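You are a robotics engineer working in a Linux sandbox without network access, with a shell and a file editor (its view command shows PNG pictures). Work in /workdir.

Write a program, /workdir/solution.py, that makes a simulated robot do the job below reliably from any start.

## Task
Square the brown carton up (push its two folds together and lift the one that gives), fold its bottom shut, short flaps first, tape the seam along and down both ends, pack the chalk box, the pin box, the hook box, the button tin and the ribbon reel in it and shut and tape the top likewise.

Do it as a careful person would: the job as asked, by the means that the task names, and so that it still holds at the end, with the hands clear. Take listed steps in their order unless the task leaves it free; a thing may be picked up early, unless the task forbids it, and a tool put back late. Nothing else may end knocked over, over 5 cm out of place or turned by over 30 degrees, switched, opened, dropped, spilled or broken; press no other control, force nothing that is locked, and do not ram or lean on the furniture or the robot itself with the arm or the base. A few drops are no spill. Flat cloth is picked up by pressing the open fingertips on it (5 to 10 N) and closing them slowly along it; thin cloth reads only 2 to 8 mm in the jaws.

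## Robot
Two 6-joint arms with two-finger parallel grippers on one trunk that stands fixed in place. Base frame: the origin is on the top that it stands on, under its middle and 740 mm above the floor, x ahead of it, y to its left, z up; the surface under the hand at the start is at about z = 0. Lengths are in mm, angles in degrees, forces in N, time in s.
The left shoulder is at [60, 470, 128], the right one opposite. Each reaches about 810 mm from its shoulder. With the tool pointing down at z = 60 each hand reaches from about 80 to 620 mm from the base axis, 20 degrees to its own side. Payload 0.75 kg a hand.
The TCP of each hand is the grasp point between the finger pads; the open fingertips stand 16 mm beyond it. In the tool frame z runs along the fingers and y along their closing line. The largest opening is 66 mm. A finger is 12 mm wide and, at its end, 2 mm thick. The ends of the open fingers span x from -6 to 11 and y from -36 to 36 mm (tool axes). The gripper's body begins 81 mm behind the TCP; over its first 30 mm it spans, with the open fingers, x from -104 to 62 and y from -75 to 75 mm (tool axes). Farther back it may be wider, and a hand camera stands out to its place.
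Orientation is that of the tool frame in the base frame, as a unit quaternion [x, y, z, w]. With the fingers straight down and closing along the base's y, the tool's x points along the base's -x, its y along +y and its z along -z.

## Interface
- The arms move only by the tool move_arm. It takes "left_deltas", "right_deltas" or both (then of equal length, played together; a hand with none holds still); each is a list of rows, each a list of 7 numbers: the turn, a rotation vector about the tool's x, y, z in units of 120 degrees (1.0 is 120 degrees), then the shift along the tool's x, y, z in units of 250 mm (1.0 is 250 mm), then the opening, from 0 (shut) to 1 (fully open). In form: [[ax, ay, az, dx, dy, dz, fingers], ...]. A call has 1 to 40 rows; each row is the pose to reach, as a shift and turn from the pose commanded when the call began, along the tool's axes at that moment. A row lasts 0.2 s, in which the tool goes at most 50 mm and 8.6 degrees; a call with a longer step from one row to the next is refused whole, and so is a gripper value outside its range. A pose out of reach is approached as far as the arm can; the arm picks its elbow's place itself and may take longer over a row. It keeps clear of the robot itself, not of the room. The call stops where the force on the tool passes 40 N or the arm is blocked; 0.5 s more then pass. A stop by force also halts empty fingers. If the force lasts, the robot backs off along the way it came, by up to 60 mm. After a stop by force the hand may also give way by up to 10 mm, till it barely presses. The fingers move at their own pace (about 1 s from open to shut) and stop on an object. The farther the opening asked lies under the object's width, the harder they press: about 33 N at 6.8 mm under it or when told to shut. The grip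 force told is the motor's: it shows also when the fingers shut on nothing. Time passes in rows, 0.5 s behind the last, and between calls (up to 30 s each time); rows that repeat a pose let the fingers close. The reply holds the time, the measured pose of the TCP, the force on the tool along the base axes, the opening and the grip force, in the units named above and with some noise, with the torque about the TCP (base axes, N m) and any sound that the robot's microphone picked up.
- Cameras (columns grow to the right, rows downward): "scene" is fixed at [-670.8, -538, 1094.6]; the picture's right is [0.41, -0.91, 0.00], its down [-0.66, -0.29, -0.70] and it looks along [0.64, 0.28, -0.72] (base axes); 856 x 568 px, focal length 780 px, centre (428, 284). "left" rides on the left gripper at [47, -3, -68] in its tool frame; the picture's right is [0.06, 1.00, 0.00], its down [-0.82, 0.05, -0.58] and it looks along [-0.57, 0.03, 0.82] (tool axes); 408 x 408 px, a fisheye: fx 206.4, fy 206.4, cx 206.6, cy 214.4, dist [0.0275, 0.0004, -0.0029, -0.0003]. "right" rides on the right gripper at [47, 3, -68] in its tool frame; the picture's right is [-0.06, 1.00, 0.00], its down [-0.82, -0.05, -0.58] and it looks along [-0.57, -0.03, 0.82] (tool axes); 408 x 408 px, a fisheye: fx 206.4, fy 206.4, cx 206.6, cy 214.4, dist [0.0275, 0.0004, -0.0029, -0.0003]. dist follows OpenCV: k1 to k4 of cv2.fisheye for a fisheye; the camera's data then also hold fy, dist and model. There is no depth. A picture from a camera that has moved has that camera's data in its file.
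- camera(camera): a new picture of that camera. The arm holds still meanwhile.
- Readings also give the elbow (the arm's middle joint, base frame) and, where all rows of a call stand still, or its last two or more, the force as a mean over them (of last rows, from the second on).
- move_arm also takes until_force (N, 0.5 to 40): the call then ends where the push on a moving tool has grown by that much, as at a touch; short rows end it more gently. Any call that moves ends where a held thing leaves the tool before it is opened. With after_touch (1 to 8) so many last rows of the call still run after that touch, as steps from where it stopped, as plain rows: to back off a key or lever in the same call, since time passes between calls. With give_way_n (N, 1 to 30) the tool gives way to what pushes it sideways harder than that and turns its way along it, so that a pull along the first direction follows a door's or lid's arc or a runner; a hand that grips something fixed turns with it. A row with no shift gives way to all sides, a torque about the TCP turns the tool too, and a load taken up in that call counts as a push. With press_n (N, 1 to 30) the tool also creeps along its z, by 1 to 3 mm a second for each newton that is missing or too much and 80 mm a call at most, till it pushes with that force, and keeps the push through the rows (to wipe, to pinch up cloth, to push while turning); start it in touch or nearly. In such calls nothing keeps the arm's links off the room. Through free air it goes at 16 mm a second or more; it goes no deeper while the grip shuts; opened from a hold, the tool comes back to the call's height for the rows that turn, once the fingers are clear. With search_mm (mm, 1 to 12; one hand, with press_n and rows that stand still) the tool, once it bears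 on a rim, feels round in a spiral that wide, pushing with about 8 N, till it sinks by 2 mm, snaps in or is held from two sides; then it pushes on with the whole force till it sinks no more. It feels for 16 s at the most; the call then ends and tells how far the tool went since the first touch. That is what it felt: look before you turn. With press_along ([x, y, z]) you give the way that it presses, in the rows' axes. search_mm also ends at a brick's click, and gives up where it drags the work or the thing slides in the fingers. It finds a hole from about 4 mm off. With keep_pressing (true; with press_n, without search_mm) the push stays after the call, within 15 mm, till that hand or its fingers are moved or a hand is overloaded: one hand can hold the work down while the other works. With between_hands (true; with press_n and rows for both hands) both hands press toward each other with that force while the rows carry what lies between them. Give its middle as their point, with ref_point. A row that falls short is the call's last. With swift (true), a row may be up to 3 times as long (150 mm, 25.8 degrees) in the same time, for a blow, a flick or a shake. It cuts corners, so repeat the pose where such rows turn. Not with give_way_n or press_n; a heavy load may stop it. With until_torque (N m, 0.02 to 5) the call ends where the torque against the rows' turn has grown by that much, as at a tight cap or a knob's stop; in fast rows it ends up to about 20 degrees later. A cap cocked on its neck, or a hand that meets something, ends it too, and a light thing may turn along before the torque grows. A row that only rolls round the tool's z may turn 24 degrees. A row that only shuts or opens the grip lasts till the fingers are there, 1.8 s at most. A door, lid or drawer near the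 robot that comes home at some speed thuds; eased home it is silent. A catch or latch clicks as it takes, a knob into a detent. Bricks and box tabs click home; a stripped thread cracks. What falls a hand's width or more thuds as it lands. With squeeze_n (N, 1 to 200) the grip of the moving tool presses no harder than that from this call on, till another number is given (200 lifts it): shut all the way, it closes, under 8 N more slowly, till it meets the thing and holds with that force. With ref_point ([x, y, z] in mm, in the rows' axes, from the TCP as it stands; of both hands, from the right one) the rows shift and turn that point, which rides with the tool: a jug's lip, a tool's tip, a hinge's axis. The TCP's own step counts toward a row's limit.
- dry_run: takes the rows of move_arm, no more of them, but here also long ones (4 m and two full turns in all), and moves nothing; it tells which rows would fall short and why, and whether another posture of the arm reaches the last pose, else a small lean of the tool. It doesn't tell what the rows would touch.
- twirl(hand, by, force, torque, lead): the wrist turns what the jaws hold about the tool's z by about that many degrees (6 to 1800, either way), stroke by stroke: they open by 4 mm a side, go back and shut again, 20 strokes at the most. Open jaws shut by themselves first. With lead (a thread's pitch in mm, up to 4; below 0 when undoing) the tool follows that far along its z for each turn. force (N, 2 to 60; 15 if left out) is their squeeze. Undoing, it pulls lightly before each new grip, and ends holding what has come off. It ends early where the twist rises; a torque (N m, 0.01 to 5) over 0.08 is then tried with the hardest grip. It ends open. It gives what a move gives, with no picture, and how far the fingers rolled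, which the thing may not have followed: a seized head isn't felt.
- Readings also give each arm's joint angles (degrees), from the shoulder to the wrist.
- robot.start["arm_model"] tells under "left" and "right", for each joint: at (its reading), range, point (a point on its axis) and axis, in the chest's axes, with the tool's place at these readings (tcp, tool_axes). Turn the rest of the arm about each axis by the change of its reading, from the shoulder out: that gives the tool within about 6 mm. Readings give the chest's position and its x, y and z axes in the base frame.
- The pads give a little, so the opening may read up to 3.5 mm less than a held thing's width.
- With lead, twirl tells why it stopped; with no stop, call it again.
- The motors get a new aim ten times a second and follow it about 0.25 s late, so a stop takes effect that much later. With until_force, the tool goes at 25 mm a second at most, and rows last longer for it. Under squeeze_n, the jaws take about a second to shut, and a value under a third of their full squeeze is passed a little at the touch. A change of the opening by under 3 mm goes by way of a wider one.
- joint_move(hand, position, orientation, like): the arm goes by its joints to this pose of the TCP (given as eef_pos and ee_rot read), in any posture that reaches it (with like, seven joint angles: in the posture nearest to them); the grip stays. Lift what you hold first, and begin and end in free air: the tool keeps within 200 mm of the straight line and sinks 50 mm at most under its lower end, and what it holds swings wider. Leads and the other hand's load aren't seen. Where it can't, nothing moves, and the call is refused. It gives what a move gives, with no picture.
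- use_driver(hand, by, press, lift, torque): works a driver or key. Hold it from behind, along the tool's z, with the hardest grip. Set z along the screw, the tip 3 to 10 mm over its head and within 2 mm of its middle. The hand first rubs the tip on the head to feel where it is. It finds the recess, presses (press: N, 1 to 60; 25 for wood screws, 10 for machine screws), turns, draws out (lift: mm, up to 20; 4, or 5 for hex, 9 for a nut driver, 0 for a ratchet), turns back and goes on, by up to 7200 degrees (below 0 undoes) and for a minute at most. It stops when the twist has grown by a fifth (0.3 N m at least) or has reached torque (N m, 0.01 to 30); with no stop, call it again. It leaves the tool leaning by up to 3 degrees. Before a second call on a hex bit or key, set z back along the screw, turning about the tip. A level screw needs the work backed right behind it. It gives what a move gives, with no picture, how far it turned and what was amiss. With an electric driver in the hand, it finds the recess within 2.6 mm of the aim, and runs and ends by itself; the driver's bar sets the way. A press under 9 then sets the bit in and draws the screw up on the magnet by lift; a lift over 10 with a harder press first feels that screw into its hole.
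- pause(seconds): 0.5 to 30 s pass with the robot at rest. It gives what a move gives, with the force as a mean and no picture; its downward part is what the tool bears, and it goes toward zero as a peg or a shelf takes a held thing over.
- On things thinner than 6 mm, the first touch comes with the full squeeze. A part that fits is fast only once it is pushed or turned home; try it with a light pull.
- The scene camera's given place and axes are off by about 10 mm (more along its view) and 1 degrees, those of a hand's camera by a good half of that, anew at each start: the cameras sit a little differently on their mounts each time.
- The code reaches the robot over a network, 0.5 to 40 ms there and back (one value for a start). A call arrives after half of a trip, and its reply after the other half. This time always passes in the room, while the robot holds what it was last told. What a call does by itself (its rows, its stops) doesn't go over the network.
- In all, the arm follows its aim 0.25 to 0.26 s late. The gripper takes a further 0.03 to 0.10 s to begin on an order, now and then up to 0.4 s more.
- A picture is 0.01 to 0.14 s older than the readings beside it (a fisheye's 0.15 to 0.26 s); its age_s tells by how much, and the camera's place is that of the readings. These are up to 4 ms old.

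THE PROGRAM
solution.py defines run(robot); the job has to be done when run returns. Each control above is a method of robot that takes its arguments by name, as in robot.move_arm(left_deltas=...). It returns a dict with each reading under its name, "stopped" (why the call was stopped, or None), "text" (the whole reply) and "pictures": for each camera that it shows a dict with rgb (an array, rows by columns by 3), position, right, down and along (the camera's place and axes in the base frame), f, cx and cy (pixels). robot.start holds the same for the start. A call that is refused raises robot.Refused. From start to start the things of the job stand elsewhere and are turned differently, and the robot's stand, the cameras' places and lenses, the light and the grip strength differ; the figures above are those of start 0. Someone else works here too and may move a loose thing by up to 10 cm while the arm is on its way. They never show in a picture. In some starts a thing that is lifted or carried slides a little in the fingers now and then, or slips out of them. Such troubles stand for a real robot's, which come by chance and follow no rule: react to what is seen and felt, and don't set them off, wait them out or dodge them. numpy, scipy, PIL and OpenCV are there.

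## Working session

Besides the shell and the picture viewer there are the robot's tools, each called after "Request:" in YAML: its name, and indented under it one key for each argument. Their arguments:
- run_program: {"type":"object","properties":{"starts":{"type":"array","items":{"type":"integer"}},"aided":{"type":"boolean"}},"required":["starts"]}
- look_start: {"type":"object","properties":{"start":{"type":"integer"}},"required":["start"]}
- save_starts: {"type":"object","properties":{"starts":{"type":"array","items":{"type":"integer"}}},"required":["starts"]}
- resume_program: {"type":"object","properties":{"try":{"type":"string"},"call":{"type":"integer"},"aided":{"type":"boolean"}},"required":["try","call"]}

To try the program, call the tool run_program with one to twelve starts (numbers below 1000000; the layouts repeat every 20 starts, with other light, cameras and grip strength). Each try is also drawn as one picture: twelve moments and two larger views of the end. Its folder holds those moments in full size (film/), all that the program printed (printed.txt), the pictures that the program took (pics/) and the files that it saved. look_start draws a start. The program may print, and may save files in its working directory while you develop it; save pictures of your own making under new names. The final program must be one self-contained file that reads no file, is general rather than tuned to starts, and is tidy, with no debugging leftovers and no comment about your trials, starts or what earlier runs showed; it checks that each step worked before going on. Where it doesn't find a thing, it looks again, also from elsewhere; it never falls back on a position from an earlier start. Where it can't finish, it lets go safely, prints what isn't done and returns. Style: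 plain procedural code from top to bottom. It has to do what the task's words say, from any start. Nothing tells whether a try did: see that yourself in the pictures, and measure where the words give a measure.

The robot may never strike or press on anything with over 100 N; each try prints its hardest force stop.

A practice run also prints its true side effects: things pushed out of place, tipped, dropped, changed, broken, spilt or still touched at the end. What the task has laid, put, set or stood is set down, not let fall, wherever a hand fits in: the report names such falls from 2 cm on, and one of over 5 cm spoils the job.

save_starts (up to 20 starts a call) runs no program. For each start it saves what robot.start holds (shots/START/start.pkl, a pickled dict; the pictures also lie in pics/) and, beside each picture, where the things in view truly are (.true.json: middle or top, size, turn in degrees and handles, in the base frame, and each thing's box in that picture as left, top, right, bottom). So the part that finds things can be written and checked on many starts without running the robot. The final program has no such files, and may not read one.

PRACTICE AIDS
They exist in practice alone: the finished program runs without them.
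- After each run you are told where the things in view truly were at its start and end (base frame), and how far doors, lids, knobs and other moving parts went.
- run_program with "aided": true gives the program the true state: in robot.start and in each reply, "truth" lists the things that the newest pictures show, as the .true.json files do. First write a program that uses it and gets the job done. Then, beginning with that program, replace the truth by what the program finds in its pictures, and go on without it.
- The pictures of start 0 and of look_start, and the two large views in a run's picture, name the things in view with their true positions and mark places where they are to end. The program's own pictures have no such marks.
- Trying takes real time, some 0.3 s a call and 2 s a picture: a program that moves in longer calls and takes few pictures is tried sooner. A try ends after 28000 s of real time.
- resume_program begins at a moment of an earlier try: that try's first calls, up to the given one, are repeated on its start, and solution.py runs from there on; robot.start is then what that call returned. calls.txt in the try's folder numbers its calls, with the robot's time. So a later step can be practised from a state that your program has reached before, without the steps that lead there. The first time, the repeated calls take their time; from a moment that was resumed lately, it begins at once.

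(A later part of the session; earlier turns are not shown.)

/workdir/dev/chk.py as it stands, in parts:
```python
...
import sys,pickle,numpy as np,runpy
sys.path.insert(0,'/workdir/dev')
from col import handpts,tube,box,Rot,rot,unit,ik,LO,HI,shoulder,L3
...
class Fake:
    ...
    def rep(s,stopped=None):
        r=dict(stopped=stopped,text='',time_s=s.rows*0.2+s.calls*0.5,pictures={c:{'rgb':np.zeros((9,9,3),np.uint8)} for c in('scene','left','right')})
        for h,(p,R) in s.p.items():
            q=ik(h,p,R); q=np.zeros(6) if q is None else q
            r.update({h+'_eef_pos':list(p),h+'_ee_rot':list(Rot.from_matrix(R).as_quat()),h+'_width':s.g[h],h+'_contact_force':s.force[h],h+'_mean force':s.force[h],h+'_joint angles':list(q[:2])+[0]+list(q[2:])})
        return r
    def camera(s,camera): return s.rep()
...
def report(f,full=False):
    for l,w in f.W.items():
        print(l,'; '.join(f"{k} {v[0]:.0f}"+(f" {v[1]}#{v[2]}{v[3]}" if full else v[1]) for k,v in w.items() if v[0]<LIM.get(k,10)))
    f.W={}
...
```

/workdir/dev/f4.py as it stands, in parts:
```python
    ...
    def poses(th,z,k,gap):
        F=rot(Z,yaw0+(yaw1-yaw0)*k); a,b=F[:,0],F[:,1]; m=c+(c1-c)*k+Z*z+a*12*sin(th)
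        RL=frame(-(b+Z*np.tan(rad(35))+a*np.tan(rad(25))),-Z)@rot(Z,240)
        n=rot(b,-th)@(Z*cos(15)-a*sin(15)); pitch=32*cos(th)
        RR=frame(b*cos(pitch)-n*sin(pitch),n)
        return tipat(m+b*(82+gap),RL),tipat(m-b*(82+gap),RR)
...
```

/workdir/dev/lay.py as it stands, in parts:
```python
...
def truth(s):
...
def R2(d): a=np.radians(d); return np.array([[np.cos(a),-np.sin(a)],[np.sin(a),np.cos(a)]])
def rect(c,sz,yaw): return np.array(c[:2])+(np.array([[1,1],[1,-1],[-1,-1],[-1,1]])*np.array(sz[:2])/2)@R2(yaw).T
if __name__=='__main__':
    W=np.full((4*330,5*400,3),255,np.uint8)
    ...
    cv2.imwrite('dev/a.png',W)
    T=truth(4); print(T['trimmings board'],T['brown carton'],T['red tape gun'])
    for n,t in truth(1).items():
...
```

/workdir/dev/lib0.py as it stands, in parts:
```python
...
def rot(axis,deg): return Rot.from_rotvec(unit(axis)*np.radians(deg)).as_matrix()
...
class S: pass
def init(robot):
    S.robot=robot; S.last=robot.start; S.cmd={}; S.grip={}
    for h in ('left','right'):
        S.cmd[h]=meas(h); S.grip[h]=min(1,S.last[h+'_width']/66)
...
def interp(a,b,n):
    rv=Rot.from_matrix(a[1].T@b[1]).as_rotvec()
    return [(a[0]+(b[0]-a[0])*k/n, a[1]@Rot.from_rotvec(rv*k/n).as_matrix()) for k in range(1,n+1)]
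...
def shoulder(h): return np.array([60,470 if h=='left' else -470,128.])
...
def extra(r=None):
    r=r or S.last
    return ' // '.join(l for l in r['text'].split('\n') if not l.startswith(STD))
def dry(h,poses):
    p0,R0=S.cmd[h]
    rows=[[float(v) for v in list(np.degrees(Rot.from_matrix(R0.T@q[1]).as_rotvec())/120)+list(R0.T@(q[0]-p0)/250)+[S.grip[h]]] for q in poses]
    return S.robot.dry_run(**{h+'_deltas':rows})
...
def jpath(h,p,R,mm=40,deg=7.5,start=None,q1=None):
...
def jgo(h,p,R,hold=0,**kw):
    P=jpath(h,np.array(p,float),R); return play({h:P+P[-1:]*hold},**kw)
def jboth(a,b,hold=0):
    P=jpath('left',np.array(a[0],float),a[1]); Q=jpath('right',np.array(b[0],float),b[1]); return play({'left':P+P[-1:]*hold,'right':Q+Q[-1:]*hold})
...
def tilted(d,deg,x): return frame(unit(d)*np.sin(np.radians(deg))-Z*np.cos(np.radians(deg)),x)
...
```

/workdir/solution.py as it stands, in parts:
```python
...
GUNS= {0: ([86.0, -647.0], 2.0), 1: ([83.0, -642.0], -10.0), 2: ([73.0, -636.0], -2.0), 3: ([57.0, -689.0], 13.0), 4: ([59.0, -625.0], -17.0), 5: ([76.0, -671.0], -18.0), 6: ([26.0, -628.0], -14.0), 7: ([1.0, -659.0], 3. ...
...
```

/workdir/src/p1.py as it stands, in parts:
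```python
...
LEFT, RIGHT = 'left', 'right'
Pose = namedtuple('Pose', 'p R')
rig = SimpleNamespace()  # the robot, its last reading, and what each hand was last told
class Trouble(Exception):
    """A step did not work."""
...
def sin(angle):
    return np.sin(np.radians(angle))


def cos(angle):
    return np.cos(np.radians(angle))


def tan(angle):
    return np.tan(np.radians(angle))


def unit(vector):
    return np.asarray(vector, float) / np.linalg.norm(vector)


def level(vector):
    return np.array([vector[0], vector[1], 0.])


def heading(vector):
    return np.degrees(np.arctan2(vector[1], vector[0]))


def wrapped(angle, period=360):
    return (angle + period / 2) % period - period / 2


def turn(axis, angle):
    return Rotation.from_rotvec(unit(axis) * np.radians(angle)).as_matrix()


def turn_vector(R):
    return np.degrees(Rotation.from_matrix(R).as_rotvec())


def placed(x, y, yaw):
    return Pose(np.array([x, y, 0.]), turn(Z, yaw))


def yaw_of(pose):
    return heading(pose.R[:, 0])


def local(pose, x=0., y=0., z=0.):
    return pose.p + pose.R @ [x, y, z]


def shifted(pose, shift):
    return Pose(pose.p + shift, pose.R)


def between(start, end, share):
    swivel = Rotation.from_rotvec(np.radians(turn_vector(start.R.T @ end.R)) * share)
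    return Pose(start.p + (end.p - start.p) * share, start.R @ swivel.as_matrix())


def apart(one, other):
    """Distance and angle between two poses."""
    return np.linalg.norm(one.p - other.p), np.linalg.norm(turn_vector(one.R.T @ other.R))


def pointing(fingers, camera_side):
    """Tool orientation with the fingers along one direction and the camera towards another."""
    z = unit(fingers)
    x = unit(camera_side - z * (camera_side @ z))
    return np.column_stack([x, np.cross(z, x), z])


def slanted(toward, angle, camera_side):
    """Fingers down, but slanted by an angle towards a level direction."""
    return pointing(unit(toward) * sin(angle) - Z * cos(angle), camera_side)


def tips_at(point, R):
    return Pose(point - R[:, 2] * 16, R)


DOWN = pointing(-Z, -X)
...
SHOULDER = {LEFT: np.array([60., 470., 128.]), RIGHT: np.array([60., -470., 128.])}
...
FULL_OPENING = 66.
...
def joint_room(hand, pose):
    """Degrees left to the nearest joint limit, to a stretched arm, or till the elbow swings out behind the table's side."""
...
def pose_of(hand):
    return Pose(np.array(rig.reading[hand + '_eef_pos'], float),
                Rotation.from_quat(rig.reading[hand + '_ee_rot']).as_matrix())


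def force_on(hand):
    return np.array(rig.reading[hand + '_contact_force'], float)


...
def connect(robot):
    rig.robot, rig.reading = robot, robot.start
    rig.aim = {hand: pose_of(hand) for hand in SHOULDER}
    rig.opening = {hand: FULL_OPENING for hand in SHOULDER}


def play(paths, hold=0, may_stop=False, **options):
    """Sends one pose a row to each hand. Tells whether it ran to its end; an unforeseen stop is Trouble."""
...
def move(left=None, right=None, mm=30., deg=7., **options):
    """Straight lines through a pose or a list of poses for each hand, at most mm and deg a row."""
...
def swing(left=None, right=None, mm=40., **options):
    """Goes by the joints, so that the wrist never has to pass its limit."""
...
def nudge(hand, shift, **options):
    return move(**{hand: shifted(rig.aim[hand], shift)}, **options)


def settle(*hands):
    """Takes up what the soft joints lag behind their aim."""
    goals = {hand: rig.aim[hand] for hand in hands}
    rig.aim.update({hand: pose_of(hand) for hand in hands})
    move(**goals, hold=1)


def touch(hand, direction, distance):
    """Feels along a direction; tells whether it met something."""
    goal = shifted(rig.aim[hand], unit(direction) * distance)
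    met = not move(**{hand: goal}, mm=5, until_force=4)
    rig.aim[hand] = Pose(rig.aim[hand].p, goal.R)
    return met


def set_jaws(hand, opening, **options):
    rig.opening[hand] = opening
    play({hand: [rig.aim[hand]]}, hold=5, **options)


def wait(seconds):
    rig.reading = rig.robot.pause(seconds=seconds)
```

```bash
cd /workdir
cat > dev/e27.py <<'E'
import re
def short(r):
    t=r['text']
    if 'every row' in t: return 'ok'
    m=re.search(r'row (\d+): (.*?); short by ([\d.]+)',t); return f"r{m[1]}:{m[3]}"+('' if 'body' in m[2] else m[2][:9])
def radial(h,R,az,z,g,r0=300,r1=80):
    d=rot(Z,az)[:,0]; b=shoulder(h)*[1,1,0]+Z*z; S.grip[h]=g
    return short(dry(h,[(b+d*r0+Z*100,R),(b+d*r0,R),(b+d*r1,R)]))
def run(robot):
    init(robot)
    jboth(([250,280,250],DOWN),([150,-700,250],rot(Z,-40)@DOWN))
    for s in (0,2,4,6,8,9):
        (x,y),yaw=GUNS[s]; G=rot(Z,yaw); hub=np.array([x,y,29])+G@[131,26.5,0]; o=[]
        for dy,dyaw in ((10,0),(20,0),(10,12),(20,12),(30,12)):
            G2=rot(Z,yaw+dyaw); Xg=G2[:,0]; p=hub-Y*dy+G2@[-81,-26.5,0]; R=tilted(Xg,39,Xg)
            o.append(short(dry('right',jpath('right',p+Z*120,R,mm=200,deg=40)+[(p+Z*50,R),(p,R)])))
        print('gun',s,o)
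    jgo('right',[150,-220,200],rot(Z,30)@DOWN)
    u=rot(Z,-117)[:,0]; v=np.cross(Z,u)
    for name,R in (('t15',tilted(-u,15,-v)),('t8',tilted(-u,8,-v)),('t15s20',rot(u,20)@tilted(-u,15,-v)),('t15s-20',rot(u,-20)@tilted(-u,15,-v)),('x6',tilted(-u,6,u))):
        print(name,[radial('right',R,az,z,0) for az in (75,90) for z in (17,60)])
    for az in (-45,-70):
        d=rot(Z,az)[:,0]
        print('left',az,[radial('left',R,az,35,1) for R in (tilted(-d,0,-d),tilted(-d,20,-d),tilted(Y,20,-Y),tilted(Y,10,Y))])
E
cat dev/lib0.py dev/lib1.py dev/guns.txt dev/e27.py > solution.py
```

```text
(no output)
```

Request:
run_program:
  starts: [11]
  aided: true

```text
start 11: the program ran to its end; ended at 9 s after 60 calls; force stops 0; side effects: none; picture: runs/044_start11/film.png
truly, at the start (base frame, mm): brown carton middle [138.0, -253.0, 2.0], turned -92.0 degrees; chalk box middle [188.0, 60.0, 26.0], turned 87.0 degrees; brown carton inside top [99.0, -251.0, 79.0], turned -92.0 degrees; pin box middle [282.0, 242.0, 23.0], turned 95.0 degrees; hook box middle [284.0, 142.0, 25.0], turned 91.0 degrees; button tin middle [184.0, 246.0, 26.0], turned 91.0 degrees; ribbon reel middle [184.0, 154.0, 26.0], turned 81.0 degrees; carton leaflet middle [470.0, -345.0, 133.0], turned -90.0 degrees; trimmings board middle [234.0, 153.0, 6.0], turned 91.0 degrees; brown carton front top flap middle [222.0, -256.0, 2.0], turned to 0.0 degrees (shut 90.0, open 0.0); brown carton left top flap middle [220.0, -221.0, 8.0], turned to 0.0 degrees (shut 90.0, open 0.0); brown carton back top flap middle [216.0, -406.0, 11.0], turned to 0.0 degrees (shut 90.0, open 0.0); brown carton left wall middle [140.0, -217.0, 8.0], turned to 2.0 degrees (shut 90.0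, open 0.0); brown carton back wall middle [132.0, -402.0, 11.0], turned to 178.0 degrees (shut 90.0, open 0.0); green t-shirt middle [633.0, 4.0, 29.0]; purple shorts middle [465.0, 284.0, 22.0]
truly, at the end (base frame, mm): brown carton middle [138.0, -253.0, 2.0], turned -92.0 degrees; chalk box middle [188.0, 60.0, 26.0], turned 87.0 degrees; brown carton inside top [99.0, -251.0, 79.0], turned -92.0 degrees; pin box middle [282.0, 242.0, 23.0], turned 95.0 degrees; hook box middle [284.0, 142.0, 25.0], turned 91.0 degrees; button tin middle [184.0, 246.0, 26.0], turned 91.0 degrees; ribbon reel middle [184.0, 154.0, 26.0], turned 81.0 degrees; brown carton left wall middle [140.0, -217.0, 8.0], turned to 2.0 degrees (shut 90.0, open 0.0); brown carton left top flap middle [220.0, -221.0, 8.0], turned to 0.0 degrees (shut 90.0, open 0.0); brown carton left bottom flap middle [60.0, -214.0, 8.0], turned to 0.0 degrees (shut 90.0, open 0.0); brown carton front top flap middle [222.0, -256.0, 2.0], turned to 0.0 degrees (shut 90.0, open 0.0); brown carton front bottom flap middle [55.0, -249.0, 2.0], turned to 0.0 degrees (shut 90.0, open 0.0); brown carton back wall middle [132.0, -402.0, 11.0], turned to 178.0 degrees (shut 90.0, open 0.0); trimmings board middle [234.0, 153.0, 6.0], turned 91.0 degrees; brown carton back top flap middle [216.0, -406.0, 11.0], turned to 0.0 degrees (shut 90.0, open 0.0); brown carton back bottom flap middle [48.0, -399.0, 11.0], turned to 0.0 degrees (shut 90.0, open 0.0)
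truly, parts that move: brown carton front top flap turns from 90 (shut) to 0 (open) degrees: 0 at the start, 0 to 0 on the way, 0 at the end; brown carton left top flap turns from 90 (shut) to 0 (open) degrees: 0 at the start, 0 to 0 on the way, 0 at the end; brown carton back top flap turns from 90 (shut) to 0 (open) degrees: 0 at the start, 0 to 0 on the way, 0 at the end; brown carton left wall turns from 90 (shut) to 0 (open) degrees: 2 at the start, 2 to 2 on the way, 2 at the end; brown carton back wall turns from 90 (shut) to 0 (open) degrees: 178 at the start, 178 to 178 on the way, 178 at the end; brown carton back bottom flap turns from 90 (shut) to 0 (open) degrees: 0 at the start, 0 to 0 on the way, 0 at the end; brown carton left bottom flap turns from 90 (shut) to 0 (open) degrees: 0 at the start, 0 to 0 on the way, 0 at the end; brown carton front bottom flap turns from 90 (shut) to 0 (open) degrees: 0 at the start, 0 to 0 on the way, 0 at the end
gun 0 ['ok', 'ok', 'ok', 'ok', 'ok']
gun 2 ['r6:16.0', 'r6:7.0', 'ok', 'ok', 'ok']
gun 4 ['r7:22.0', 'r7:16.0', 'ok', 'ok', 'ok']
gun 6 ['r7:44.0', 'r7:16.0', 'ok', 'ok', 'ok']
gun 8 ['ok', 'ok', 'ok', 'ok', 'ok']
gun 9 ['ok', 'ok', 'ok', 'ok', 'ok']
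t15 ['r3:117.0', 'r3:91.0', 'r3:125.0', 'r3:100.0']
t8 ['r3:106.0', 'r3:83.0', 'r3:114.0', 'r3:93.0']
t15s20 ['r3:115.0', 'r3:87.0', 'r3:106.0', 'r3:93.0']
t15s-20 ['r3:129.0', 'r3:101.0', 'r3:135.0', 'r3:107.0']
x6 ['r3:86.0', 'r3:52.0', 'r3:90.0', 'r3:57.0']
left -45 ['r3:55.0', 'r3:42.0', 'r3:68.0', 'r3:79.0']
left -70 ['r3:52.0', 'r3:40.0', 'r3:46.0', 'r3:58.0']
```

```bash
cd /workdir
cat > src/p2.py <<'E'
# ---------------------------------------------------------------- the things

HALF_LENGTH, HALF_WIDTH, FLAP = 114., 79., 75.  # the carton from outside
BOTTOM_UP, UPRIGHT = 121., 48.  # height of the walls' middle
SHORT_CREASE, LONG_CREASE, LID = 41.5, 45.5, 49.  # above the walls' middle
BOARD = np.array([135., 100., 12.])  # half length, half width, height
GUN_HEIGHT = 29.
HUB, ROLLER = np.array([131., 26.5, 0.]), np.array([236., -34., 0.])  # from the middle of the gun's handle
Item = namedtuple('Item', 'length width height round')
ITEMS = {'chalk box': Item(62., 55., 28., False), 'button tin': Item(56., 56., 28., True),
         'hook box': Item(60., 45., 25., False), 'ribbon reel': Item(56., 56., 28., True),
         'pin box': Item(66., 42., 22., False)}

# ---------------------------------------------------------------- looking


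def picture(camera):
    return rig.robot.camera(camera=camera)['pictures'][camera]


def viewpoint(target, side, slant, distance, camera_side=None):
    """A tool pose that looks at a point from a compass direction."""
    back = turn(Z, side)[:, 0]
    R = slanted(-back, slant, back if camera_side is None else camera_side)
    return Pose(target - R[:, 2] * distance, R)


def look_from(**poses):
    for hand in poses:
        rig.opening[hand] = FULL_OPENING
    swing(**poses, hold=2)
    return [picture(hand) for hand in poses]


def see_board(near=None):
    spot = np.array([240., 110., 0.]) if near is None else near.p
    reach = np.linalg.norm(level(spot - SHOULDER[LEFT]))
    view = viewpoint(spot, heading(SHOULDER[LEFT] - spot), np.interp(reach, [220, 380, 520], [-16, 0, 12]), 300)
    return fit_board(look_from(left=view), near)


def see_item(name, near):
    return fit_item([picture(LEFT)], name, near)


def see_sleeve(near=None, angle=2.):
    spot = np.array([150., -290., 0.]) if near is None else local(near, 60)
    reach = np.linalg.norm(level(spot - SHOULDER[RIGHT]))
    view = viewpoint(spot, heading(SHOULDER[RIGHT] - spot), np.interp(reach, [150, 300, 450], [-8, 0, 10]),
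                     330 + 60 * sin(angle), -X)
    return fit_sleeve(look_from(right=view), near, angle)


def see_carton(near, middle, flaps):
    spot = local(near, z=middle + 30)
    return fit_carton(look_from(left=viewpoint(spot, 72, 35, 220), right=viewpoint(spot, -95, 35, 220)), near, middle, flaps)


def see_gun(near=None):
    spot = np.array([150., -700., 0.]) if near is None else local(near, 100) - Y * 30
    return fit_gun(look_from(right=viewpoint(spot, heading(SHOULDER[RIGHT] - spot), -5, 270)), near)


def see_grip(box, middle, grip):
    return fit_grip([picture(RIGHT), picture(LEFT)], box, middle, grip)


E
cat > src/p3.py <<'E'
# ---------------------------------------------------------------- sliding things about

WORK = placed(200, -20, 15)  # where both hands reach the carton and the tape gun passes the camera pole


def drag(hand, spot, way, opening, force):
    """Presses two fingertips on a spot of a thing and slides it through a list of its poses."""
    points = [local(pose, *spot) for pose in way]
    reaches = [np.linalg.norm(level(point - SHOULDER[hand])) for point in points]
    nearest = int(np.argmin(reaches))
    inward = way[nearest].R.T @ unit(level(SHOULDER[hand] - points[nearest]))
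    path = [tips_at(point, slanted(pose.R @ inward, np.interp(reach, [240, 420, 600], [22, 0, -18]), pose.R @ inward))
            for pose, point, reach in zip(way, points, reaches)]
    rig.opening[hand] = opening
    swing(**{hand: shifted(path[0], Z * 70)})
    move(**{hand: shifted(path[0], Z * 20)})
    settle(hand)
    touch(hand, -Z, 45)
    miss = pose_of(hand).p[2] - path[0].p[2]
    if miss < 14:
        down = [float(part) for part in rig.aim[hand].R.T @ -Z]
        path = [shifted(pose, Z * (rig.aim[hand].p[2] - path[0].p[2])) for pose in path]
        move(**{hand: [path[0]] * 5 + path[1:]}, mm=15, deg=4, hold=1, press_n=force, press_along=down)
        rig.aim[hand] = Pose(rig.aim[hand].p + (pose_of(hand).p - rig.aim[hand].p) * Z, rig.aim[hand].R)
    nudge(hand, Z * 60)


def gap_to(name, item, points):
    """Level distance of points from an item's outline."""
    size = ITEMS[name]
    offset = ((points - item.p) @ item.R)[..., :2]
    if size.round:
        return np.linalg.norm(offset, axis=-1) - size.width / 2
    beyond = np.abs(offset) - [size.length / 2, size.width / 2]
    return np.linalg.norm(np.maximum(beyond, 0), axis=-1) + np.minimum(beyond.max(axis=-1), 0)


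def free_spot(board, items, way):
    """The place on the board with most room for two fingertips."""
    def worth(spot):
        points = [local(pose, *spot) for pose in way]
        reaches = [np.linalg.norm(level(point - SHOULDER[LEFT])) for point in points]
        nearest = int(np.argmin(reaches))
        across = way[nearest].R.T @ np.cross(Z, unit(level(SHOULDER[LEFT] - points[nearest])))
        tips = spot + np.outer([-30, 0, 30], across)
        room = [(BOARD[:2] - np.abs(tips[:, :2])).min() + 10, 35, min(reaches) - 130]
        room += [gap_to(name, item, board.p + tips @ board.R.T).min() for name, item in items.items()]
        return min(room) - 0.03 * np.linalg.norm(spot[:2])
    return max((np.array([x, y, BOARD[2]]) for x in range(-110, 111, 10) for y in range(-70, 71, 10)), key=worth)


def alike(pose, other, period=180):
    """A pose turned by half turns so that it lies as the other does."""
    return placed(*pose.p[:2], yaw_of(other) + wrapped(yaw_of(pose) - yaw_of(other), period))


def slide_board(goal, near=None):
    """Brings the board to a pose; returns it and the items as they then lie."""
    board, items = see_board(near)
    for attempt in range(4):
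        goal = alike(goal, board)
        distance, angle = apart(board, goal)
        if distance < 12 + 3 * attempt and angle < 6 + 2 * attempt:
            return board, items
        way = [board, goal]
        if distance > 150:
            low = min(way, key=lambda pose: pose.p[1])
            way.insert(1, placed(min(low.p[0], 205), max(low.p[1], 110), yaw_of(low)))
        drag(LEFT, free_spot(board, items, way), way, 56, 10)
        board, items = see_board(goal)
    raise Trouble('the board does not slide to its place')


def board_stations(board):
    """Where the board is out of the way, and where it is close to the carton."""
    if abs(wrapped(yaw_of(board), 180)) > 45:
        return placed(200, 285, 70), placed(185, 218, 100)
    return placed(180, 280, 10), placed(185, 215, 12)


# ---------------------------------------------------------------- squaring up

SQUARING = placed(175, -53, -121)  # the wall that lies on the table, with the flat carton between pole and leaflet


def bring_sleeve(sleeve, goal, near_enough):
    """Slides the flat carton, whose x runs from its left fold to its right one."""
    for _ in range(4):
        distance, angle = apart(sleeve, goal)
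        if distance < near_enough and angle < 4:
            return sleeve
        drag(RIGHT, [-35, 0, 12], [sleeve, goal], FULL_OPENING, 9)
        sleeve, _ = see_sleeve(goal)
    raise Trouble('the flat carton does not slide to its place')


def squeeze_folds(u, force):
    """Closes both hands on the two folds, keeping them on their line, till they push with a force."""
    v = np.cross(Z, u)
    start = {hand: pose_of(hand).p for hand in SHOULDER}
    idle = (force_on(RIGHT) - force_on(LEFT)) @ u / 2
    for step in [10] + [3] * 14:
        off = {hand: start[hand] - pose_of(hand).p for hand in SHOULDER}
        move(left=shifted(rig.aim[LEFT], u * step + v * (off[LEFT] @ v) * 0.8),
             right=shifted(rig.aim[RIGHT], -u * step + (v * (off[RIGHT] @ v) + Z * off[RIGHT][2]) * 0.8), mm=5, hold=1)
        if (force_on(RIGHT) - force_on(LEFT)) @ u / 2 - idle > force:
            return


def open_sleeve(sleeve, angle, force):
    """Pushes the two folds together and lifts the right one till the walls stand square."""
    u, v = sleeve.R[:, 0], sleeve.R[:, 1]
    flat = angle < 8
    left = tips_at(local(sleeve, -126), slanted(u, 42, -v))
    right = tips_at(local(sleeve, 132 + 151 * cos(angle), 0, 0 if flat else 151 * sin(angle) - 6), slanted(-u, 4, u))
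    rig.opening.update(left=0, right=0)
    swing(left=shifted(left, Z * 100), right=shifted(right, Z * 100))
    move(left=shifted(left, Z * 20), right=shifted(right, Z * 20))
    settle(LEFT, RIGHT)
    touch(LEFT, -Z, 40)
    left = Pose(left.p + Z * (pose_of(LEFT).p[2] - 4 - left.p[2]), left.R)
    if flat:
        touch(RIGHT, -Z, 40)
        right = Pose(right.p + Z * (pose_of(RIGHT).p[2] + 2 - right.p[2]), right.R)
    move(left=left, right=right, hold=2)
    squeeze_folds(u, force if flat else 4)
    touching = {hand: Pose(pose_of(hand).p, rig.aim[hand].R) for hand in SHOULDER}
    load = {hand: rig.aim[hand].p - touching[hand].p for hand in SHOULDER}
    for now in [step for step in (5, 8, 12, 20, 30, 45, 60, 75, 90) if step > angle]:
        share = np.clip(1.3 - now / 30, 0.25, 1) if flat else 1
        along = u * 150 * max(0, cos(max(30, angle)) - cos(now))
        arc = 150 * (u * (cos(now) - cos(angle)) + Z * (sin(now) - sin(angle)))
        move(left=shifted(touching[LEFT], load[LEFT] * share + along),
             right=shifted(touching[RIGHT], load[RIGHT] * share + along + arc), mm=8, hold=1)
    return level(pose_of(RIGHT).p) - u * 10


def overbend(hinge, u, chisel_in):
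    """Leans the walls well past square, so that they spring back to square."""
    R = slanted(u, 26, u)

    def at(angle, sink):
        return tips_at(hinge + 153 * (u * cos(angle) + Z * sin(angle)) - u * 2 - Z * (6 + sink), R)

    move(right=[at(92, 0), at(98, 4)], deg=4)
    if chisel_in:
        out = shifted(rig.aim[LEFT], Z * 50 - u * 10)
        move(left=[out, shifted(out, Z * 120 - u * 90)], mm=20)
    move(right=[at(angle, 8) for angle in (105, 115, 125, 135, 142)], mm=8, hold=1)
    wait(3)
    play({RIGHT: [at(angle, min(8, (angle - 110) / 2)) for angle in range(138, 74, -4)]})
    nudge(RIGHT, Z * 80 + u * 20)


def square_up():
    """Returns the pose of the wall that the opened carton lies on."""
    sleeve, angle = see_sleeve()
    for force in (20, 24, 28, 28):
        if angle < 8:
            if apart(sleeve, SQUARING)[0] > 110:
                sleeve = bring_sleeve(sleeve, shifted(SQUARING, SQUARING.R[:, 0] * 150), 40)
            sleeve = bring_sleeve(sleeve, SQUARING, 10)
        u = sleeve.R[:, 0]
        hinge = open_sleeve(sleeve, angle, force)
        overbend(hinge, u, True)
        sleeve, angle = see_sleeve(Pose(hinge - u * 130, sleeve.R), 90)
        if abs(angle - 90) < 10:
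            return sleeve
    raise Trouble('the carton does not stay square')


def stand_on_top(sleeve):
    """Takes the lying carton by its upper bottom flap and stands it at the work place, bottom up."""
    centre = local(sleeve, z=79)
    hold = np.array([30., -100., 77.])
    grip = pointing([-sin(35) * cos(12), cos(35) * cos(12), -sin(12)], X)
    grasp = Pose(centre + sleeve.R @ hold, sleeve.R @ grip)
    before = shifted(grasp, grasp.R[:, 2] * -70)
    rig.opening[RIGHT] = FULL_OPENING
    swing(right=shifted(before, Z * 90 - Y * 40))
    move(right=before)
    settle(RIGHT)
    move(right=grasp, hold=1)
    set_jaws(RIGHT, 0, squeeze_n=200)
    swivel = wrapped(yaw_of(WORK) + 180 - yaw_of(sleeve))
    path = []
    for tipped, moved, turned in ((20, 0, 0), (45, 0.1, 0), (70, 0.4, 0), (90, 0.8, 0.2), (90, 1, 0.6), (90, 1, 1)):
        R = turn(Z, swivel * turned) @ sleeve.R @ turn(X, -tipped)
        point = sleeve.p + (WORK.p - sleeve.p) * moved + Z * (120 * sin(tipped) + 79 * cos(tipped) + 20)
        path.append(Pose(point + R @ hold, R @ turn(X, min(12, tipped / 5)) @ grip))
    move(right=path, mm=20, deg=6)
    settle(RIGHT)
    nudge(RIGHT, -Z * 20, mm=6, hold=1)
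    set_jaws(RIGHT, 40)
    nudge(RIGHT, Z * 70)


# ---------------------------------------------------------------- flaps

def fold_short_flaps(box, middle, seconds):
    """Both at once, and far down into the carton, so that they spring back level."""
    def at(side, angle, place):
        out, own = place.R[:, 0] * side, place.R[:, 1] * side
        radius = np.interp(angle, [20, 90], [58, 50])
        aside, lean = np.interp(angle, [60, 95], [0, 30]), np.interp(angle, [60, 95], [12, 24])
        tip = (place.p + out * 110 + Z * (middle + SHORT_CREASE) - own * aside
               + radius * (Z * cos(angle) - out * sin(angle)) + 4 * (out * cos(angle) + Z * sin(angle)))
        return tips_at(tip, pointing(-Z - out * tan(np.interp(angle, [0, 60, 90, 150], [14, 20, 20, 4])) - own * tan(lean), own))

    def both(angles, place, rise=0):
        return {hand: [shifted(at(side, angle, place), Z * rise) for angle in angles]
                for hand, side in ((LEFT, 1), (RIGHT, -1))}

    rig.opening.update(left=0, right=0)
    swing(**{hand: way[0] for hand, way in both([-25], box, 55).items()})
    move(**both([-25], box))
    settle(LEFT, RIGHT)
    move(**both(range(-10, 131, 14), box), mm=8, hold=1)
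    settle(LEFT, RIGHT)
    move(**both([140, 150, 156], box), mm=6)
    wait(seconds)
    move(**both([140, 120, 100, 80], box), mm=12)
    move(**both([70], box, 100))


def spread_long_flaps(box, middle):
    """Bends them outwards, which makes room for the hand in the carton."""
    def at(side, angle, rise=0):
        out = box.R[:, 1] * side
        tip = (local(box, 27 * side, 71 * side, middle + LONG_CREASE + rise)
               + 42 * (Z * cos(angle) + out * sin(angle)) + 9 * (Z * sin(angle) - out * cos(angle)))
        return tips_at(tip, slanted(-out, 15, out))

    def both(steps):
        return {hand: [at(side, *step) for step in steps] for hand, side in ((LEFT, 1), (RIGHT, -1))}

    rig.opening.update(left=FULL_OPENING, right=FULL_OPENING)
    swing(**{hand: way[0] for hand, way in both([(10, 85)]).items()})
    move(**both([(-35, 60), (-35, 5)]), mm=20)
    settle(LEFT, RIGHT)
    move(**both([(angle,) for angle in range(-10, 111, 15)]), mm=7, hold=1)
    wait(2)
    move(**both([(80,), (50,), (20, 10), (20, 85)]), mm=15)


# fingertips on their way round a long flap: distance from the seam, height over the crease, slant of the hand
LONG_FLAP_ARC = [(168, -5, 15), (148, 2, 18), (135, 22, 22), (112, 42, 28), (88, 54, 32), (64, 54, 38), (42, 45, 45),
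                 (26, 26, 45), (20, 8, 45), (20, -10, 45)]


def fold_long_flaps(box, middle, spread):
    """Folds them from both sides, which also brings the carton to the work place. The right hand stays on its flap."""
    def at(side, step, place, rise=0):
        across, height, slant = step
        out = place.R[:, 1] * side
        return tips_at(local(place, 10, across * side, middle + LONG_CREASE + height + rise), slanted(-out, slant, out))

    arc = LONG_FLAP_ARC if spread else LONG_FLAP_ARC[3:]
    places = [between(box, WORK, np.interp(step[0], [42, 88], [1, 0])) for step in arc]
    rig.opening.update(left=56, right=56)
    rise = 80 if spread else 55
    swing(left=at(1, arc[0], box, rise), right=at(-1, arc[0], box, rise))
    move(left=at(1, arc[0], box), right=at(-1, arc[0], box))
    settle(LEFT, RIGHT)
    move(left=[at(1, *stage) for stage in zip(arc, places)], right=[at(-1, *stage) for stage in zip(arc, places)],
         mm=8, deg=3, hold=1)
    wait(8)
    move(left=[at(1, step, WORK) for step in arc[-2:-6:-1]] + [at(1, arc[-6], WORK, 25)], mm=15)


def hold_long_flaps(box, middle):
    """The left hand takes over both flaps, one finger on each, at the near end."""
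    a, b = box.R[:, 0], box.R[:, 1]
    back, across = b * sin(25) - a * cos(25), a * sin(25) + b * cos(25)

    def at(angle, rise=0):
        tip = (local(box, -68, 75, middle + LONG_CREASE + rise) - across * 26
               + 52 * (Z * cos(angle) - b * sin(angle)) + 8 * (b * cos(angle) + Z * sin(angle)))
        return tips_at(tip, slanted(-back, 30, back))

    rig.opening[LEFT] = 50
    move(left=[shifted(rig.aim[LEFT], Z * 20 - a * 40), at(25, 20)])
    settle(LEFT)
    move(left=[at(45), at(70), at(90), at(90, -20)], mm=8, hold=1)
    away = shifted(rig.aim[RIGHT], Z * 50 - b * 50)
    move(right=[away, shifted(away, Z * 60 - b * 80)])


# ---------------------------------------------------------------- the tape gun

GUN_GRIP = 50.  # ahead of the handle's middle; from there the handle's end comes to rest under the hand's bracket
PAST_SHOULDER = Pose(np.array([340., -470., 400.]), pointing(-Z, X))


def gun_grasp(gun):
    ahead = gun.R[:, 0]
    return Pose(local(gun, GUN_GRIP, 0, GUN_HEIGHT), slanted(ahead, 39, ahead))


def in_reach(hand, poses):
    p0, R0 = rig.aim[hand]
    rows = [[*map(float, turn_vector(R0.T @ R) / 120), *map(float, R0.T @ (p - p0) / 250), 1.] for p, R in poses]
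    return 'fall short' not in rig.robot.dry_run(**{hand + '_deltas': rows})['text']


def take_gun():
    """Returns where the gun lay."""
    gun = see_gun()
    for _ in range(3):
        grasp = gun_grasp(gun)
        swing(right=shifted(grasp, Z * 130))
        if in_reach(RIGHT, [shifted(grasp, Y * 8)]):
            break
        R = turn(Z, 9) @ gun.R
        goal = Pose(local(gun, *HUB) - R @ HUB - Y * 16, R)
        drag(RIGHT, HUB + Z * 2 * GUN_HEIGHT, [gun, goal], 50, 10)
        gun = see_gun(goal)
    rig.opening[RIGHT] = 58
    move(right=shifted(grasp, Z * 40))
    settle(RIGHT)
    move(right=grasp, hold=1)
    settle(RIGHT)
    set_jaws(RIGHT, 0, squeeze_n=200)
    nudge(RIGHT, Z * 150, mm=15)
    return gun


def put_gun(gun):
    grasp = gun_grasp(gun)
    swing(right=shifted(grasp, Z * 190))
    move(right=shifted(grasp, Z * 70), hold=1)
    settle(RIGHT)
    move(right=grasp, mm=8, hold=1)
    settle(RIGHT)
    set_jaws(RIGHT, 54)
    nudge(RIGHT, Z * 120)


# the roller's aim: along the seam, over the lid, and how far the gun leans towards its way. The aim lies
# inside the carton; the arm's give turns that into the pressure that makes the tape stick.
UP_FAR_END = [(140, -50, 5), (100, -50, 5), (85, -50, 5), (88, -25, 5), (90, 0, 5), (90, 14, 5), (75, 14, 8), (60, 0, 10),
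              (40, -12, 10), (0, -12, 10)]
DOWN_NEAR_END = [(-40, -15, 20), (-80, -15, 36), (-100, -10, 50), (-108, -2, 55), (-124, -2, 55), (-122, -10, 55),
                 (-112, -18, 55), (-100, -26, 55), (-92, -36, 55), (-90, -50, 55)]


def tape_seam(box, middle):
    a, b = box.R[:, 0], box.R[:, 1]
    ahead = np.array([cos(54), 0, sin(54)])
    grip = Pose(ahead * (ROLLER[0] - GUN_GRIP) - Y * ROLLER[1], np.column_stack([ahead, -Y, np.cross(ahead, -Y)]))

    def at(along, height, lean):
        R = turn(b, -lean) @ np.column_stack([-Z, a, -b]) @ grip.R.T
        return Pose(local(box, along, 0, middle + LID + height) - R @ grip.p, R)

    nudge(RIGHT, Z * 120)
    swing(right=PAST_SHOULDER)
    swing(right=shifted(at(60, 150, 30), -Y * 230))
    move(right=[at(150, 40, 28), at(160, -10, 20), at(150, -45, 12)], hold=1)
    settle(RIGHT)
    grip = see_grip(box, middle, grip)
    move(right=[at(*step) for step in UP_FAR_END], mm=7, deg=2.5, hold=1)
    side_hold = tips_at(local(box, -10, 54, middle + LID + 3), slanted(-b, 48, b))
    lifted = shifted(rig.aim[LEFT], Z * 50)
    rig.opening[LEFT] = FULL_OPENING
    move(left=[lifted, shifted(lifted, b * 90), shifted(side_hold, Z * 40), shifted(side_hold, Z * 15)])
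    settle(LEFT)
    move(left=shifted(side_hold, -Z * 22), mm=8, hold=1)
    move(right=[at(*step) for step in DOWN_NEAR_END], mm=7, deg=2.5, hold=1)
    for lean in (50, 46, 42, 38, 34, 30):
        move(right=at(-90, -50, lean), deg=2, hold=1)
        if 'snap' in rig.reading['text']:
            break
    nudge(RIGHT, -a * 55, mm=10)
    nudge(RIGHT, Z * 90 - b * 50, mm=15)
    lifted = shifted(rig.aim[LEFT], Z * 40)
    move(left=[lifted, shifted(lifted, Z * 50 + X * 80 + Y * 40)])
    nudge(RIGHT, X * 100 - Y * 130 + Z * 20)
    swing(right=PAST_SHOULDER)


def shut_and_tape(middle, spread):
    flaps = dict(long=-45 if spread else 0, short=0)
    box = see_carton(WORK, middle, flaps)
    fold_short_flaps(box, middle, 12)
    box = see_carton(box, middle, dict(flaps, short=90))
    fold_long_flaps(box, middle, spread)
    hold_long_flaps(WORK, middle)
    gun = take_gun()
    tape_seam(WORK, middle)
    put_gun(gun)
    return see_carton(WORK, middle, dict(long=90, short=90))


# ---------------------------------------------------------------- turning over and carrying

def turn_over(box):
    """Pinches the long walls between one left and two right fingertips and rolls the carton about that line."""
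    def both(angle, height, share, gap):
        place = between(box, WORK, share)
        a, b = place.R[:, 0], place.R[:, 1]
        centre = local(place, 12 * sin(angle), 0, height)
        pivot = pointing(-b - Z * tan(35) - a * tan(25), -Z) @ turn(Z, 240)
        up, pitch = turn(b, -angle) @ (Z * cos(15) - a * sin(15)), 32 * cos(angle)
        roller = pointing(b * cos(pitch) - up * sin(pitch), up)
        return tips_at(centre + b * (82 + gap), pivot), tips_at(centre - b * (82 + gap), roller)

    def go(*stages, **options):
        left, right = zip(*[both(*stage) for stage in stages])
        move(left=list(left), right=list(right), **options)

    rig.opening.update(left=0, right=FULL_OPENING)
    swing(*both(0, 190, 0, 25))
    go((0, 115, 0, 25), (0, 115, 0, 15))
    settle(LEFT, RIGHT)
    go((0, 115, 0, -9), mm=5, hold=1)
    go(*[(angle, height, share, -9) for angle, height, share in (
        (0, 150, 0), (15, 180, 0.2), (45, 190, 0.4), (90, 190, 0.6), (135, 190, 0.8), (165, 120, 1), (180, 80, 1))], mm=15, deg=6)
    go((180, 50, 1, -9), mm=6, hold=1)
    go((180, 55, 1, 20), mm=8)
    go((180, 190, 1, 30))


def clear_carton(box):
    """Slides the packed carton between both hands to the right, off the board's place."""
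    def both(place, gap, height=55):
        b = place.R[:, 1]
        return (tips_at(local(place, 0, HALF_WIDTH + 5 + gap, height), slanted(-b, 45, b)),
                tips_at(local(place, 0, -HALF_WIDTH - 7 - gap, height), slanted(b, 15, -b)))

    def go(*stages, **options):
        left, right = zip(*[both(*stage) for stage in stages])
        move(left=list(left), right=list(right), **options)

    way = [placed(180, -25, 15), placed(177, -35, -15), placed(155, -140, -15), placed(165, -255, -5)]
    rig.opening.update(left=FULL_OPENING, right=FULL_OPENING)
    swing(*both(box, 15, 130))
    go((box, 15))
    settle(LEFT, RIGHT)
    go((box, -4), mm=5)
    go(*[(place, -4) for place in way], mm=12, deg=3, hold=1)
    go((way[-1], 6, 60), (way[-1], 6, 160), mm=15)
    return way[-1]


# ---------------------------------------------------------------- packing

HAND_CORNERS = np.array([[x, y, z] for x, y, z in (
    [(-104, y, -81) for y in (-21, 21)] + [(62, y, -53) for y in (-15, 15)]
    + [(x, y, z) for x in (-18, 18) for y in (-75, 75) for z in (-81, -111)])], float)


def grasp_room(name, grasp, items, box):
    """The least clearance of a grasp: from the arm's limits and base, the other items and the carton's flaps."""
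    half = ITEMS[name].width / 2 + 18
    fingers = grasp.p + np.array([[x, y, 0] for x in (-10, 10) for y in (-half, half)]) @ grasp.R.T
    corners = grasp.p + HAND_CORNERS @ grasp.R.T
    offset = np.abs((corners - box.p) @ box.R)
    room = [2 * joint_room(LEFT, shifted(grasp, Z * rise)) for rise in (0, 45)]
    room.append(np.linalg.norm((corners - SHOULDER[LEFT])[:, :2], axis=1).min() - 100)
    room.append((offset - [HALF_LENGTH, 135, 165]).max(axis=1).min())
    room += [gap_to(other, item, fingers).min() + 8 for other, item in items.items() if other != name]
    return min(room)


def item_grasp(item, bracket_side, lean):
    out = turn(Z, bracket_side)[:, 0]
    return Pose(item.p + Z * 24 - out * 8 * sin(lean), slanted(out, lean, -out))


def best_grasp(name, items, box):
    """Returns the clearance, the compass direction of the hand's bracket and the lean."""
    item = items[name]
    sides = range(0, 360, 20) if ITEMS[name].round else (yaw_of(item), yaw_of(item) + 180)
    return max((min(grasp_room(name, item_grasp(item, side, lean), items, box), 22 - abs(lean - 22) / 10), side, lean)
               for side in sides for lean in (16, 22, 28))


def pick(name, item, side, lean):
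    size = ITEMS[name]
    rig.opening[LEFT] = min(FULL_OPENING, size.width + 18)
    grasp = item_grasp(item, side, lean)
    swing(left=Pose(np.array([245., 185., 200.]), grasp.R))
    move(left=shifted(grasp, Z * 45), hold=1)
    settle(LEFT)
    seen = see_item(name, item)
    if not size.round:
        side += wrapped(yaw_of(seen) - yaw_of(item), 180)
    grasp = item_grasp(seen, side, lean)
    move(left=shifted(grasp, Z * 30), hold=1)
    settle(LEFT)
    touch(LEFT, -Z, 50)
    rig.aim[LEFT] = Pose(pose_of(LEFT).p, grasp.R)
    nudge(LEFT, Z * 3)
    height = pose_of(LEFT).p[2] - item.p[2]
    set_jaws(LEFT, 0, squeeze_n=20)
    nudge(LEFT, Z * 45, mm=15)
    return height


def place(name, box, floor, hang, lean):
    """Boxes are stacked right of the middle and round things left of it, clear of where the short flaps swing."""
    size = ITEMS[name]
    across = 33 if size.round else -31
    side = yaw_of(box) + (90 - 25 if size.round else -90)
    out = turn(Z, side)[:, 0]
    goal = Pose(local(box, 0, across, floor + hang) - out * 8 * sin(lean), slanted(out, lean, -out))
    above = Pose(local(box, 0, across * 0.6, 205), slanted(out, 5, -out))
    move(left=Pose(np.array([245., 185., 205.]), rig.aim[LEFT].R))
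    swing(left=above)
    move(left=shifted(goal, Z * (135 - goal.p[2]) - box.R[:, 1] * across * 0.2), hold=1)
    settle(LEFT)
    move(left=shifted(goal, Z * 22), mm=12, hold=1)
    settle(LEFT)
    touch(LEFT, -Z, 40)
    rig.aim[LEFT] = Pose(pose_of(LEFT).p, goal.R)
    nudge(LEFT, Z)
    set_jaws(LEFT, min(FULL_OPENING, size.width + 14))
    move(left=[shifted(rig.aim[LEFT], Z * 50 - out * 8), above], mm=20)


def pack(box, board):
    floors = {True: 6., False: 6.}
    for name, size in ITEMS.items():
        board, items = see_board(board)
        room, side, lean = best_grasp(name, items, box)
        if room < 8:
            def room_at(station):
                station = alike(station, board)
                moved = {other: Pose(station.p + station.R @ board.R.T @ (item.p - board.p), station.R @ board.R.T @ item.R)
                         for other, item in items.items()}
                return best_grasp(name, moved, box)[0]
            board, items = slide_board(max(board_stations(board), key=room_at), board)
            room, side, lean = best_grasp(name, items, box)
        hang = pick(name, items[name], side, lean)
        place(name, box, floors[size.round], hang, lean)
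        floors[size.round] += size.height
    return board


# ---------------------------------------------------------------- the job

def run(robot):
    connect(robot)
    home, _ = see_board()
    board, _ = slide_board(board_stations(home)[0], home)
    stand_on_top(square_up())
    box = shut_and_tape(BOTTOM_UP, False)
    turn_over(box)
    box = see_carton(WORK, UPRIGHT, dict(long=0, short=0))
    spread_long_flaps(box, UPRIGHT)
    box = see_carton(box, UPRIGHT, dict(long=-45, short=0))
    swing(right=Pose(np.array([230., -400., 280.]), DOWN))
    board = pack(box, board)
    box = shut_and_tape(UPRIGHT, True)
    clear_carton(box)
    slide_board(home, board)
E
cat > dev/c1.py <<'E'
import sys; sys.path.insert(0,'/workdir/dev')
import chk,numpy as np,inspect
from lay import truth,R2
def setup(s,**over):
    g=chk.load('src/p1.py','src/p2.py','src/p3.py'); g.update(over); f=chk.Fake(); g['connect'](f); Pose=g['Pose']; placed=g['placed']; Z=g['Z']
    f.dry_run=lambda **k:{'text':''}
    T=truth(s); W=type('W',(),{})()
    if 'trimmings board' in T: b=T['trimmings board']; W.board=placed(*b['centre'][:2],b['yaw'])
    else:
        yaw=T['chalk box']['yaw']; P=np.array([T[n]['centre'][:2] for n in g['ITEMS']])@R2(yaw); W.board=placed(*(R2(yaw)@((P.max(0)+P.min(0))/2)),yaw)
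    W.rel={n:Pose(W.board.R.T@(np.array(T[n]['centre'][:2]+[12])-W.board.p),W.board.R.T@g['turn'](Z,T[n]['yaw'])) for n in g['ITEMS']}
    t=T['brown carton inside']; W.sleeve=placed(*(np.array(t['top'][:2])+R2(t['yaw'])@[0,40]),t['yaw']); W.angle=2
    t=T.get('red tape gun',dict(handles=[[60,-680]],yaw=0)); W.gun=placed(*t['handles'][0][:2],t['yaw'])
    g['fit_board']=lambda p,near:(W.board,{n:Pose(W.board.p+W.board.R@r.p,W.board.R@r.R) for n,r in W.rel.items()})
    g['fit_item']=lambda p,n,near:near
    def fs(p,near,angle): return (near,89) if angle>50 else (W.sleeve,2)
    g['fit_sleeve']=fs; g['fit_carton']=lambda p,near,m,fl:near; g['fit_gun']=lambda p,near:W.gun; g['fit_grip']=lambda p,b,m,grip:grip
    def wrap(name,after=None,before=None):
        fn=g[name]
        def w(*a,**k):
            old=f.label; f.label=name+(':'+a[0] if name in('pick','place') else '')+('^' if getattr(W,'top',0) and 'p' != name[0] else '')
            if before: before(*a)
            r=fn(*a,**k); f.label=old
            if after: after(*a)
            return r
        g[name]=w
    def dragged(hand,spot,way,*_):
        if hand=='left': W.board=way[-1]; W.slides=getattr(W,'slides',0)+1
        elif spot[2]>30: W.gun=way[-1]
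        else: W.sleeve=way[-1]
    wrap('drag',dragged); wrap('pick',lambda n,*a:W.rel.pop(n))
    ah=np.array([0.588,0,0.809]); Rg=np.column_stack([ah,[0,-1,0],np.cross(ah,[0,-1,0])])
    wrap('take_gun',lambda:f.extra.update(right=(chk.GUN-[50,0,0])@Rg.T)); wrap('put_gun',lambda *a:f.extra.clear())
    wrap('turn_over',lambda *a:setattr(W,'top',1))
    def sq(u,force):
        g['move'](left=g['shifted'](g['rig'].aim['left'],u*16),right=g['shifted'](g['rig'].aim['right'],-u*16))
    g['squeeze_folds']=sq
    for n in 'see_board see_sleeve see_carton see_gun open_sleeve overbend stand_on_top fold_short_flaps spread_long_flaps fold_long_flaps hold_long_flaps tape_seam clear_carton place'.split(): wrap(n)
    return g,f,W
if __name__=='__main__':
    g,f,W=setup(int(sys.argv[1]))
    try: g['run'](f)
    finally: chk.report(f,True); print(f.calls,f.rep()['time_s'],W.slides)
E
time python3 dev/c1.py 11
```

```text
see_board 
drag 
see_sleeve q6 3 r#46[89, -188, 390]
open_sleeve 
overbend 
stand_on_top q6 2 r#47[-50, -165, 261]
see_carton 
57 110.30000000000001 1Traceback (most recent call last):
  File "/workdir/dev/c1.py", line 42, in <module>
    try: g['run'](f)
         ~~~~~~~~^^^
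  File "prog", line 862, in run
  File "prog", line 699, in shut_and_tape
  File "/workdir/dev/c1.py", line 23, in w
    r=fn(*a,**k); f.label=old
  File "prog", line 529, in fold_short_flaps
  File "prog", line 212, in swing
Trouble: a place is out of reach

real	0m9.972s
user	0m9.115s
sys	0m0.281s
```

```bash
cd /workdir; python3 - <<'E'
import re
s=open('src/p3.py').read()
s=s.replace("aside, lean = np.interp(angle, [60, 95], [0, 30]), np.interp(angle, [60, 95], [12, 24])","aside = np.interp(angle, [15, 60], [0, 30])").replace("- own * tan(lean), own))","- own * tan(24), own))")
s=s.replace("swing(right=shifted(before, Z * 90 - Y * 40))","swing(right=shifted(before, Z * 50 - Y * 40))")
open('src/p3.py','w').write(s)
s=open('src/p2.py').read()
a=s.index("def viewpoint"); b=s.index("def look_from")
s=s[:a]+'''def viewpoint(hand, target, distance, side=None, slant=0, camera_side=None):
    """A tool pose that looks at a point, slanted as near to the wish as the arm allows; by default from its shoulder's side."""
    back = unit(level(SHOULDER[hand] - target)) if side is None else turn(Z, side)[:, 0]
    poses = []
    for change in (0, 5, -5, 10, -10, 15, -15, 20, -20, 25, -25):
        R = slanted(-back, slant + change, back if camera_side is None else camera_side)
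        poses.append(Pose(target - R[:, 2] * distance, R))
    return max(poses, key=lambda pose: min(joint_room(hand, pose), 9))


'''+s[b:]
s=re.sub(r"    reach = np.linalg.norm\(level\(spot - SHOULDER\[LEFT\]\)\)\n.*\n.*\n","    return fit_board(look_from(left=viewpoint(LEFT, spot, 290)), near)\n",s)
s=re.sub(r"    reach = np.linalg.norm\(level\(spot - SHOULDER\[RIGHT\]\)\)\n.*\n.*\n","    view = viewpoint(RIGHT, spot + Z * 70 * sin(angle), 300, camera_side=-X)\n",s)
s=s.replace("viewpoint(spot, 72, 35, 220)","viewpoint(LEFT, spot, 220, 72, 35)").replace("viewpoint(spot, -95, 35, 220)","viewpoint(RIGHT, spot, 220, -95, 35)").replace("viewpoint(spot, heading(SHOULDER[RIGHT] - spot), -5, 270)","viewpoint(RIGHT, spot, 270)")
open('src/p2.py','w').write(s)
E
time python3 dev/c1.py 11
```

```text
see_board 
drag 
see_sleeve q6 9 r#46[88, -197, 370]
open_sleeve 
overbend 
stand_on_top q6 6 r#47[-50, -165, 221]
see_carton leaf 7 r#116[364, -484, 225]
fold_short_flaps hh 20 l#61[275, -24, 148]
fold_long_flaps 
hold_long_flaps 
see_gun leaf 8 r#76[359, -371, 264]
take_gun 
tape_seam reach 3 r#90[304, 8, 365]; q6 4 r#86[339, -451, 405]; sing 15 l#94[173, 41, 162]; leaf -14 r#85[312, -564, 371]; hh 10 l#92[116, -40, 193]; q7 -5 r#108[340, -470, 400]
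put_gun q7 3 r#293[338, -502, 386]; leaf -20 r#293[322, -561, 356]; q6 9 r#293[322, -561, 356]; JUMP -352 r#293[338, -502, 386]
turn_over wall 13 l#124[173, 101, 199]; leaf -3 r#121[235, -103, 190]
see_carton^ leaf 1 r#300[356, -482, 187]
spread_long_flaps^ hh 12 l#127[215, 29, 198]
 
see_board^ 
pick:chalk box 
place:chalk box 
drag^ 
pick:button tin 
place:button tin reach -1 l#173[193, 2, 135]; q6 -0 l#173[193, 2, 135]
pick:hook box 
place:hook box 
pick:ribbon reel 
place:ribbon reel 
pick:pin box 
place:pin box 
fold_short_flaps^ hh 20 l#245[275, -24, 75]
fold_long_flaps^ sing 8 l#254[202, 13, 95]
hold_long_flaps^ pole 17 l#258[116, -40, 95]
see_gun^ leaf -9 r#260[356, -350, 216]
take_gun^ 
tape_seam^ q6 5 r#291[337, -451, 399]; sing 1 l#278[173, 41, 89]; pole 1 r#287[-1, -74, 225]; leaf -14 r#269[312, -564, 371]; hh 10 l#276[116, -40, 120]; q7 -5 r#292[340, -470, 400]; JUMP -355 r#292[340, -470, 400]
clear_carton^ sing 2 l#305[166, 66, 66]; q7 4 l#305[166, 66, 66]; JUMP -314 l#305[166, 66, 66]
314 712.4 3
real	0m49.802s
user	0m49.417s
sys	0m0.089s
```

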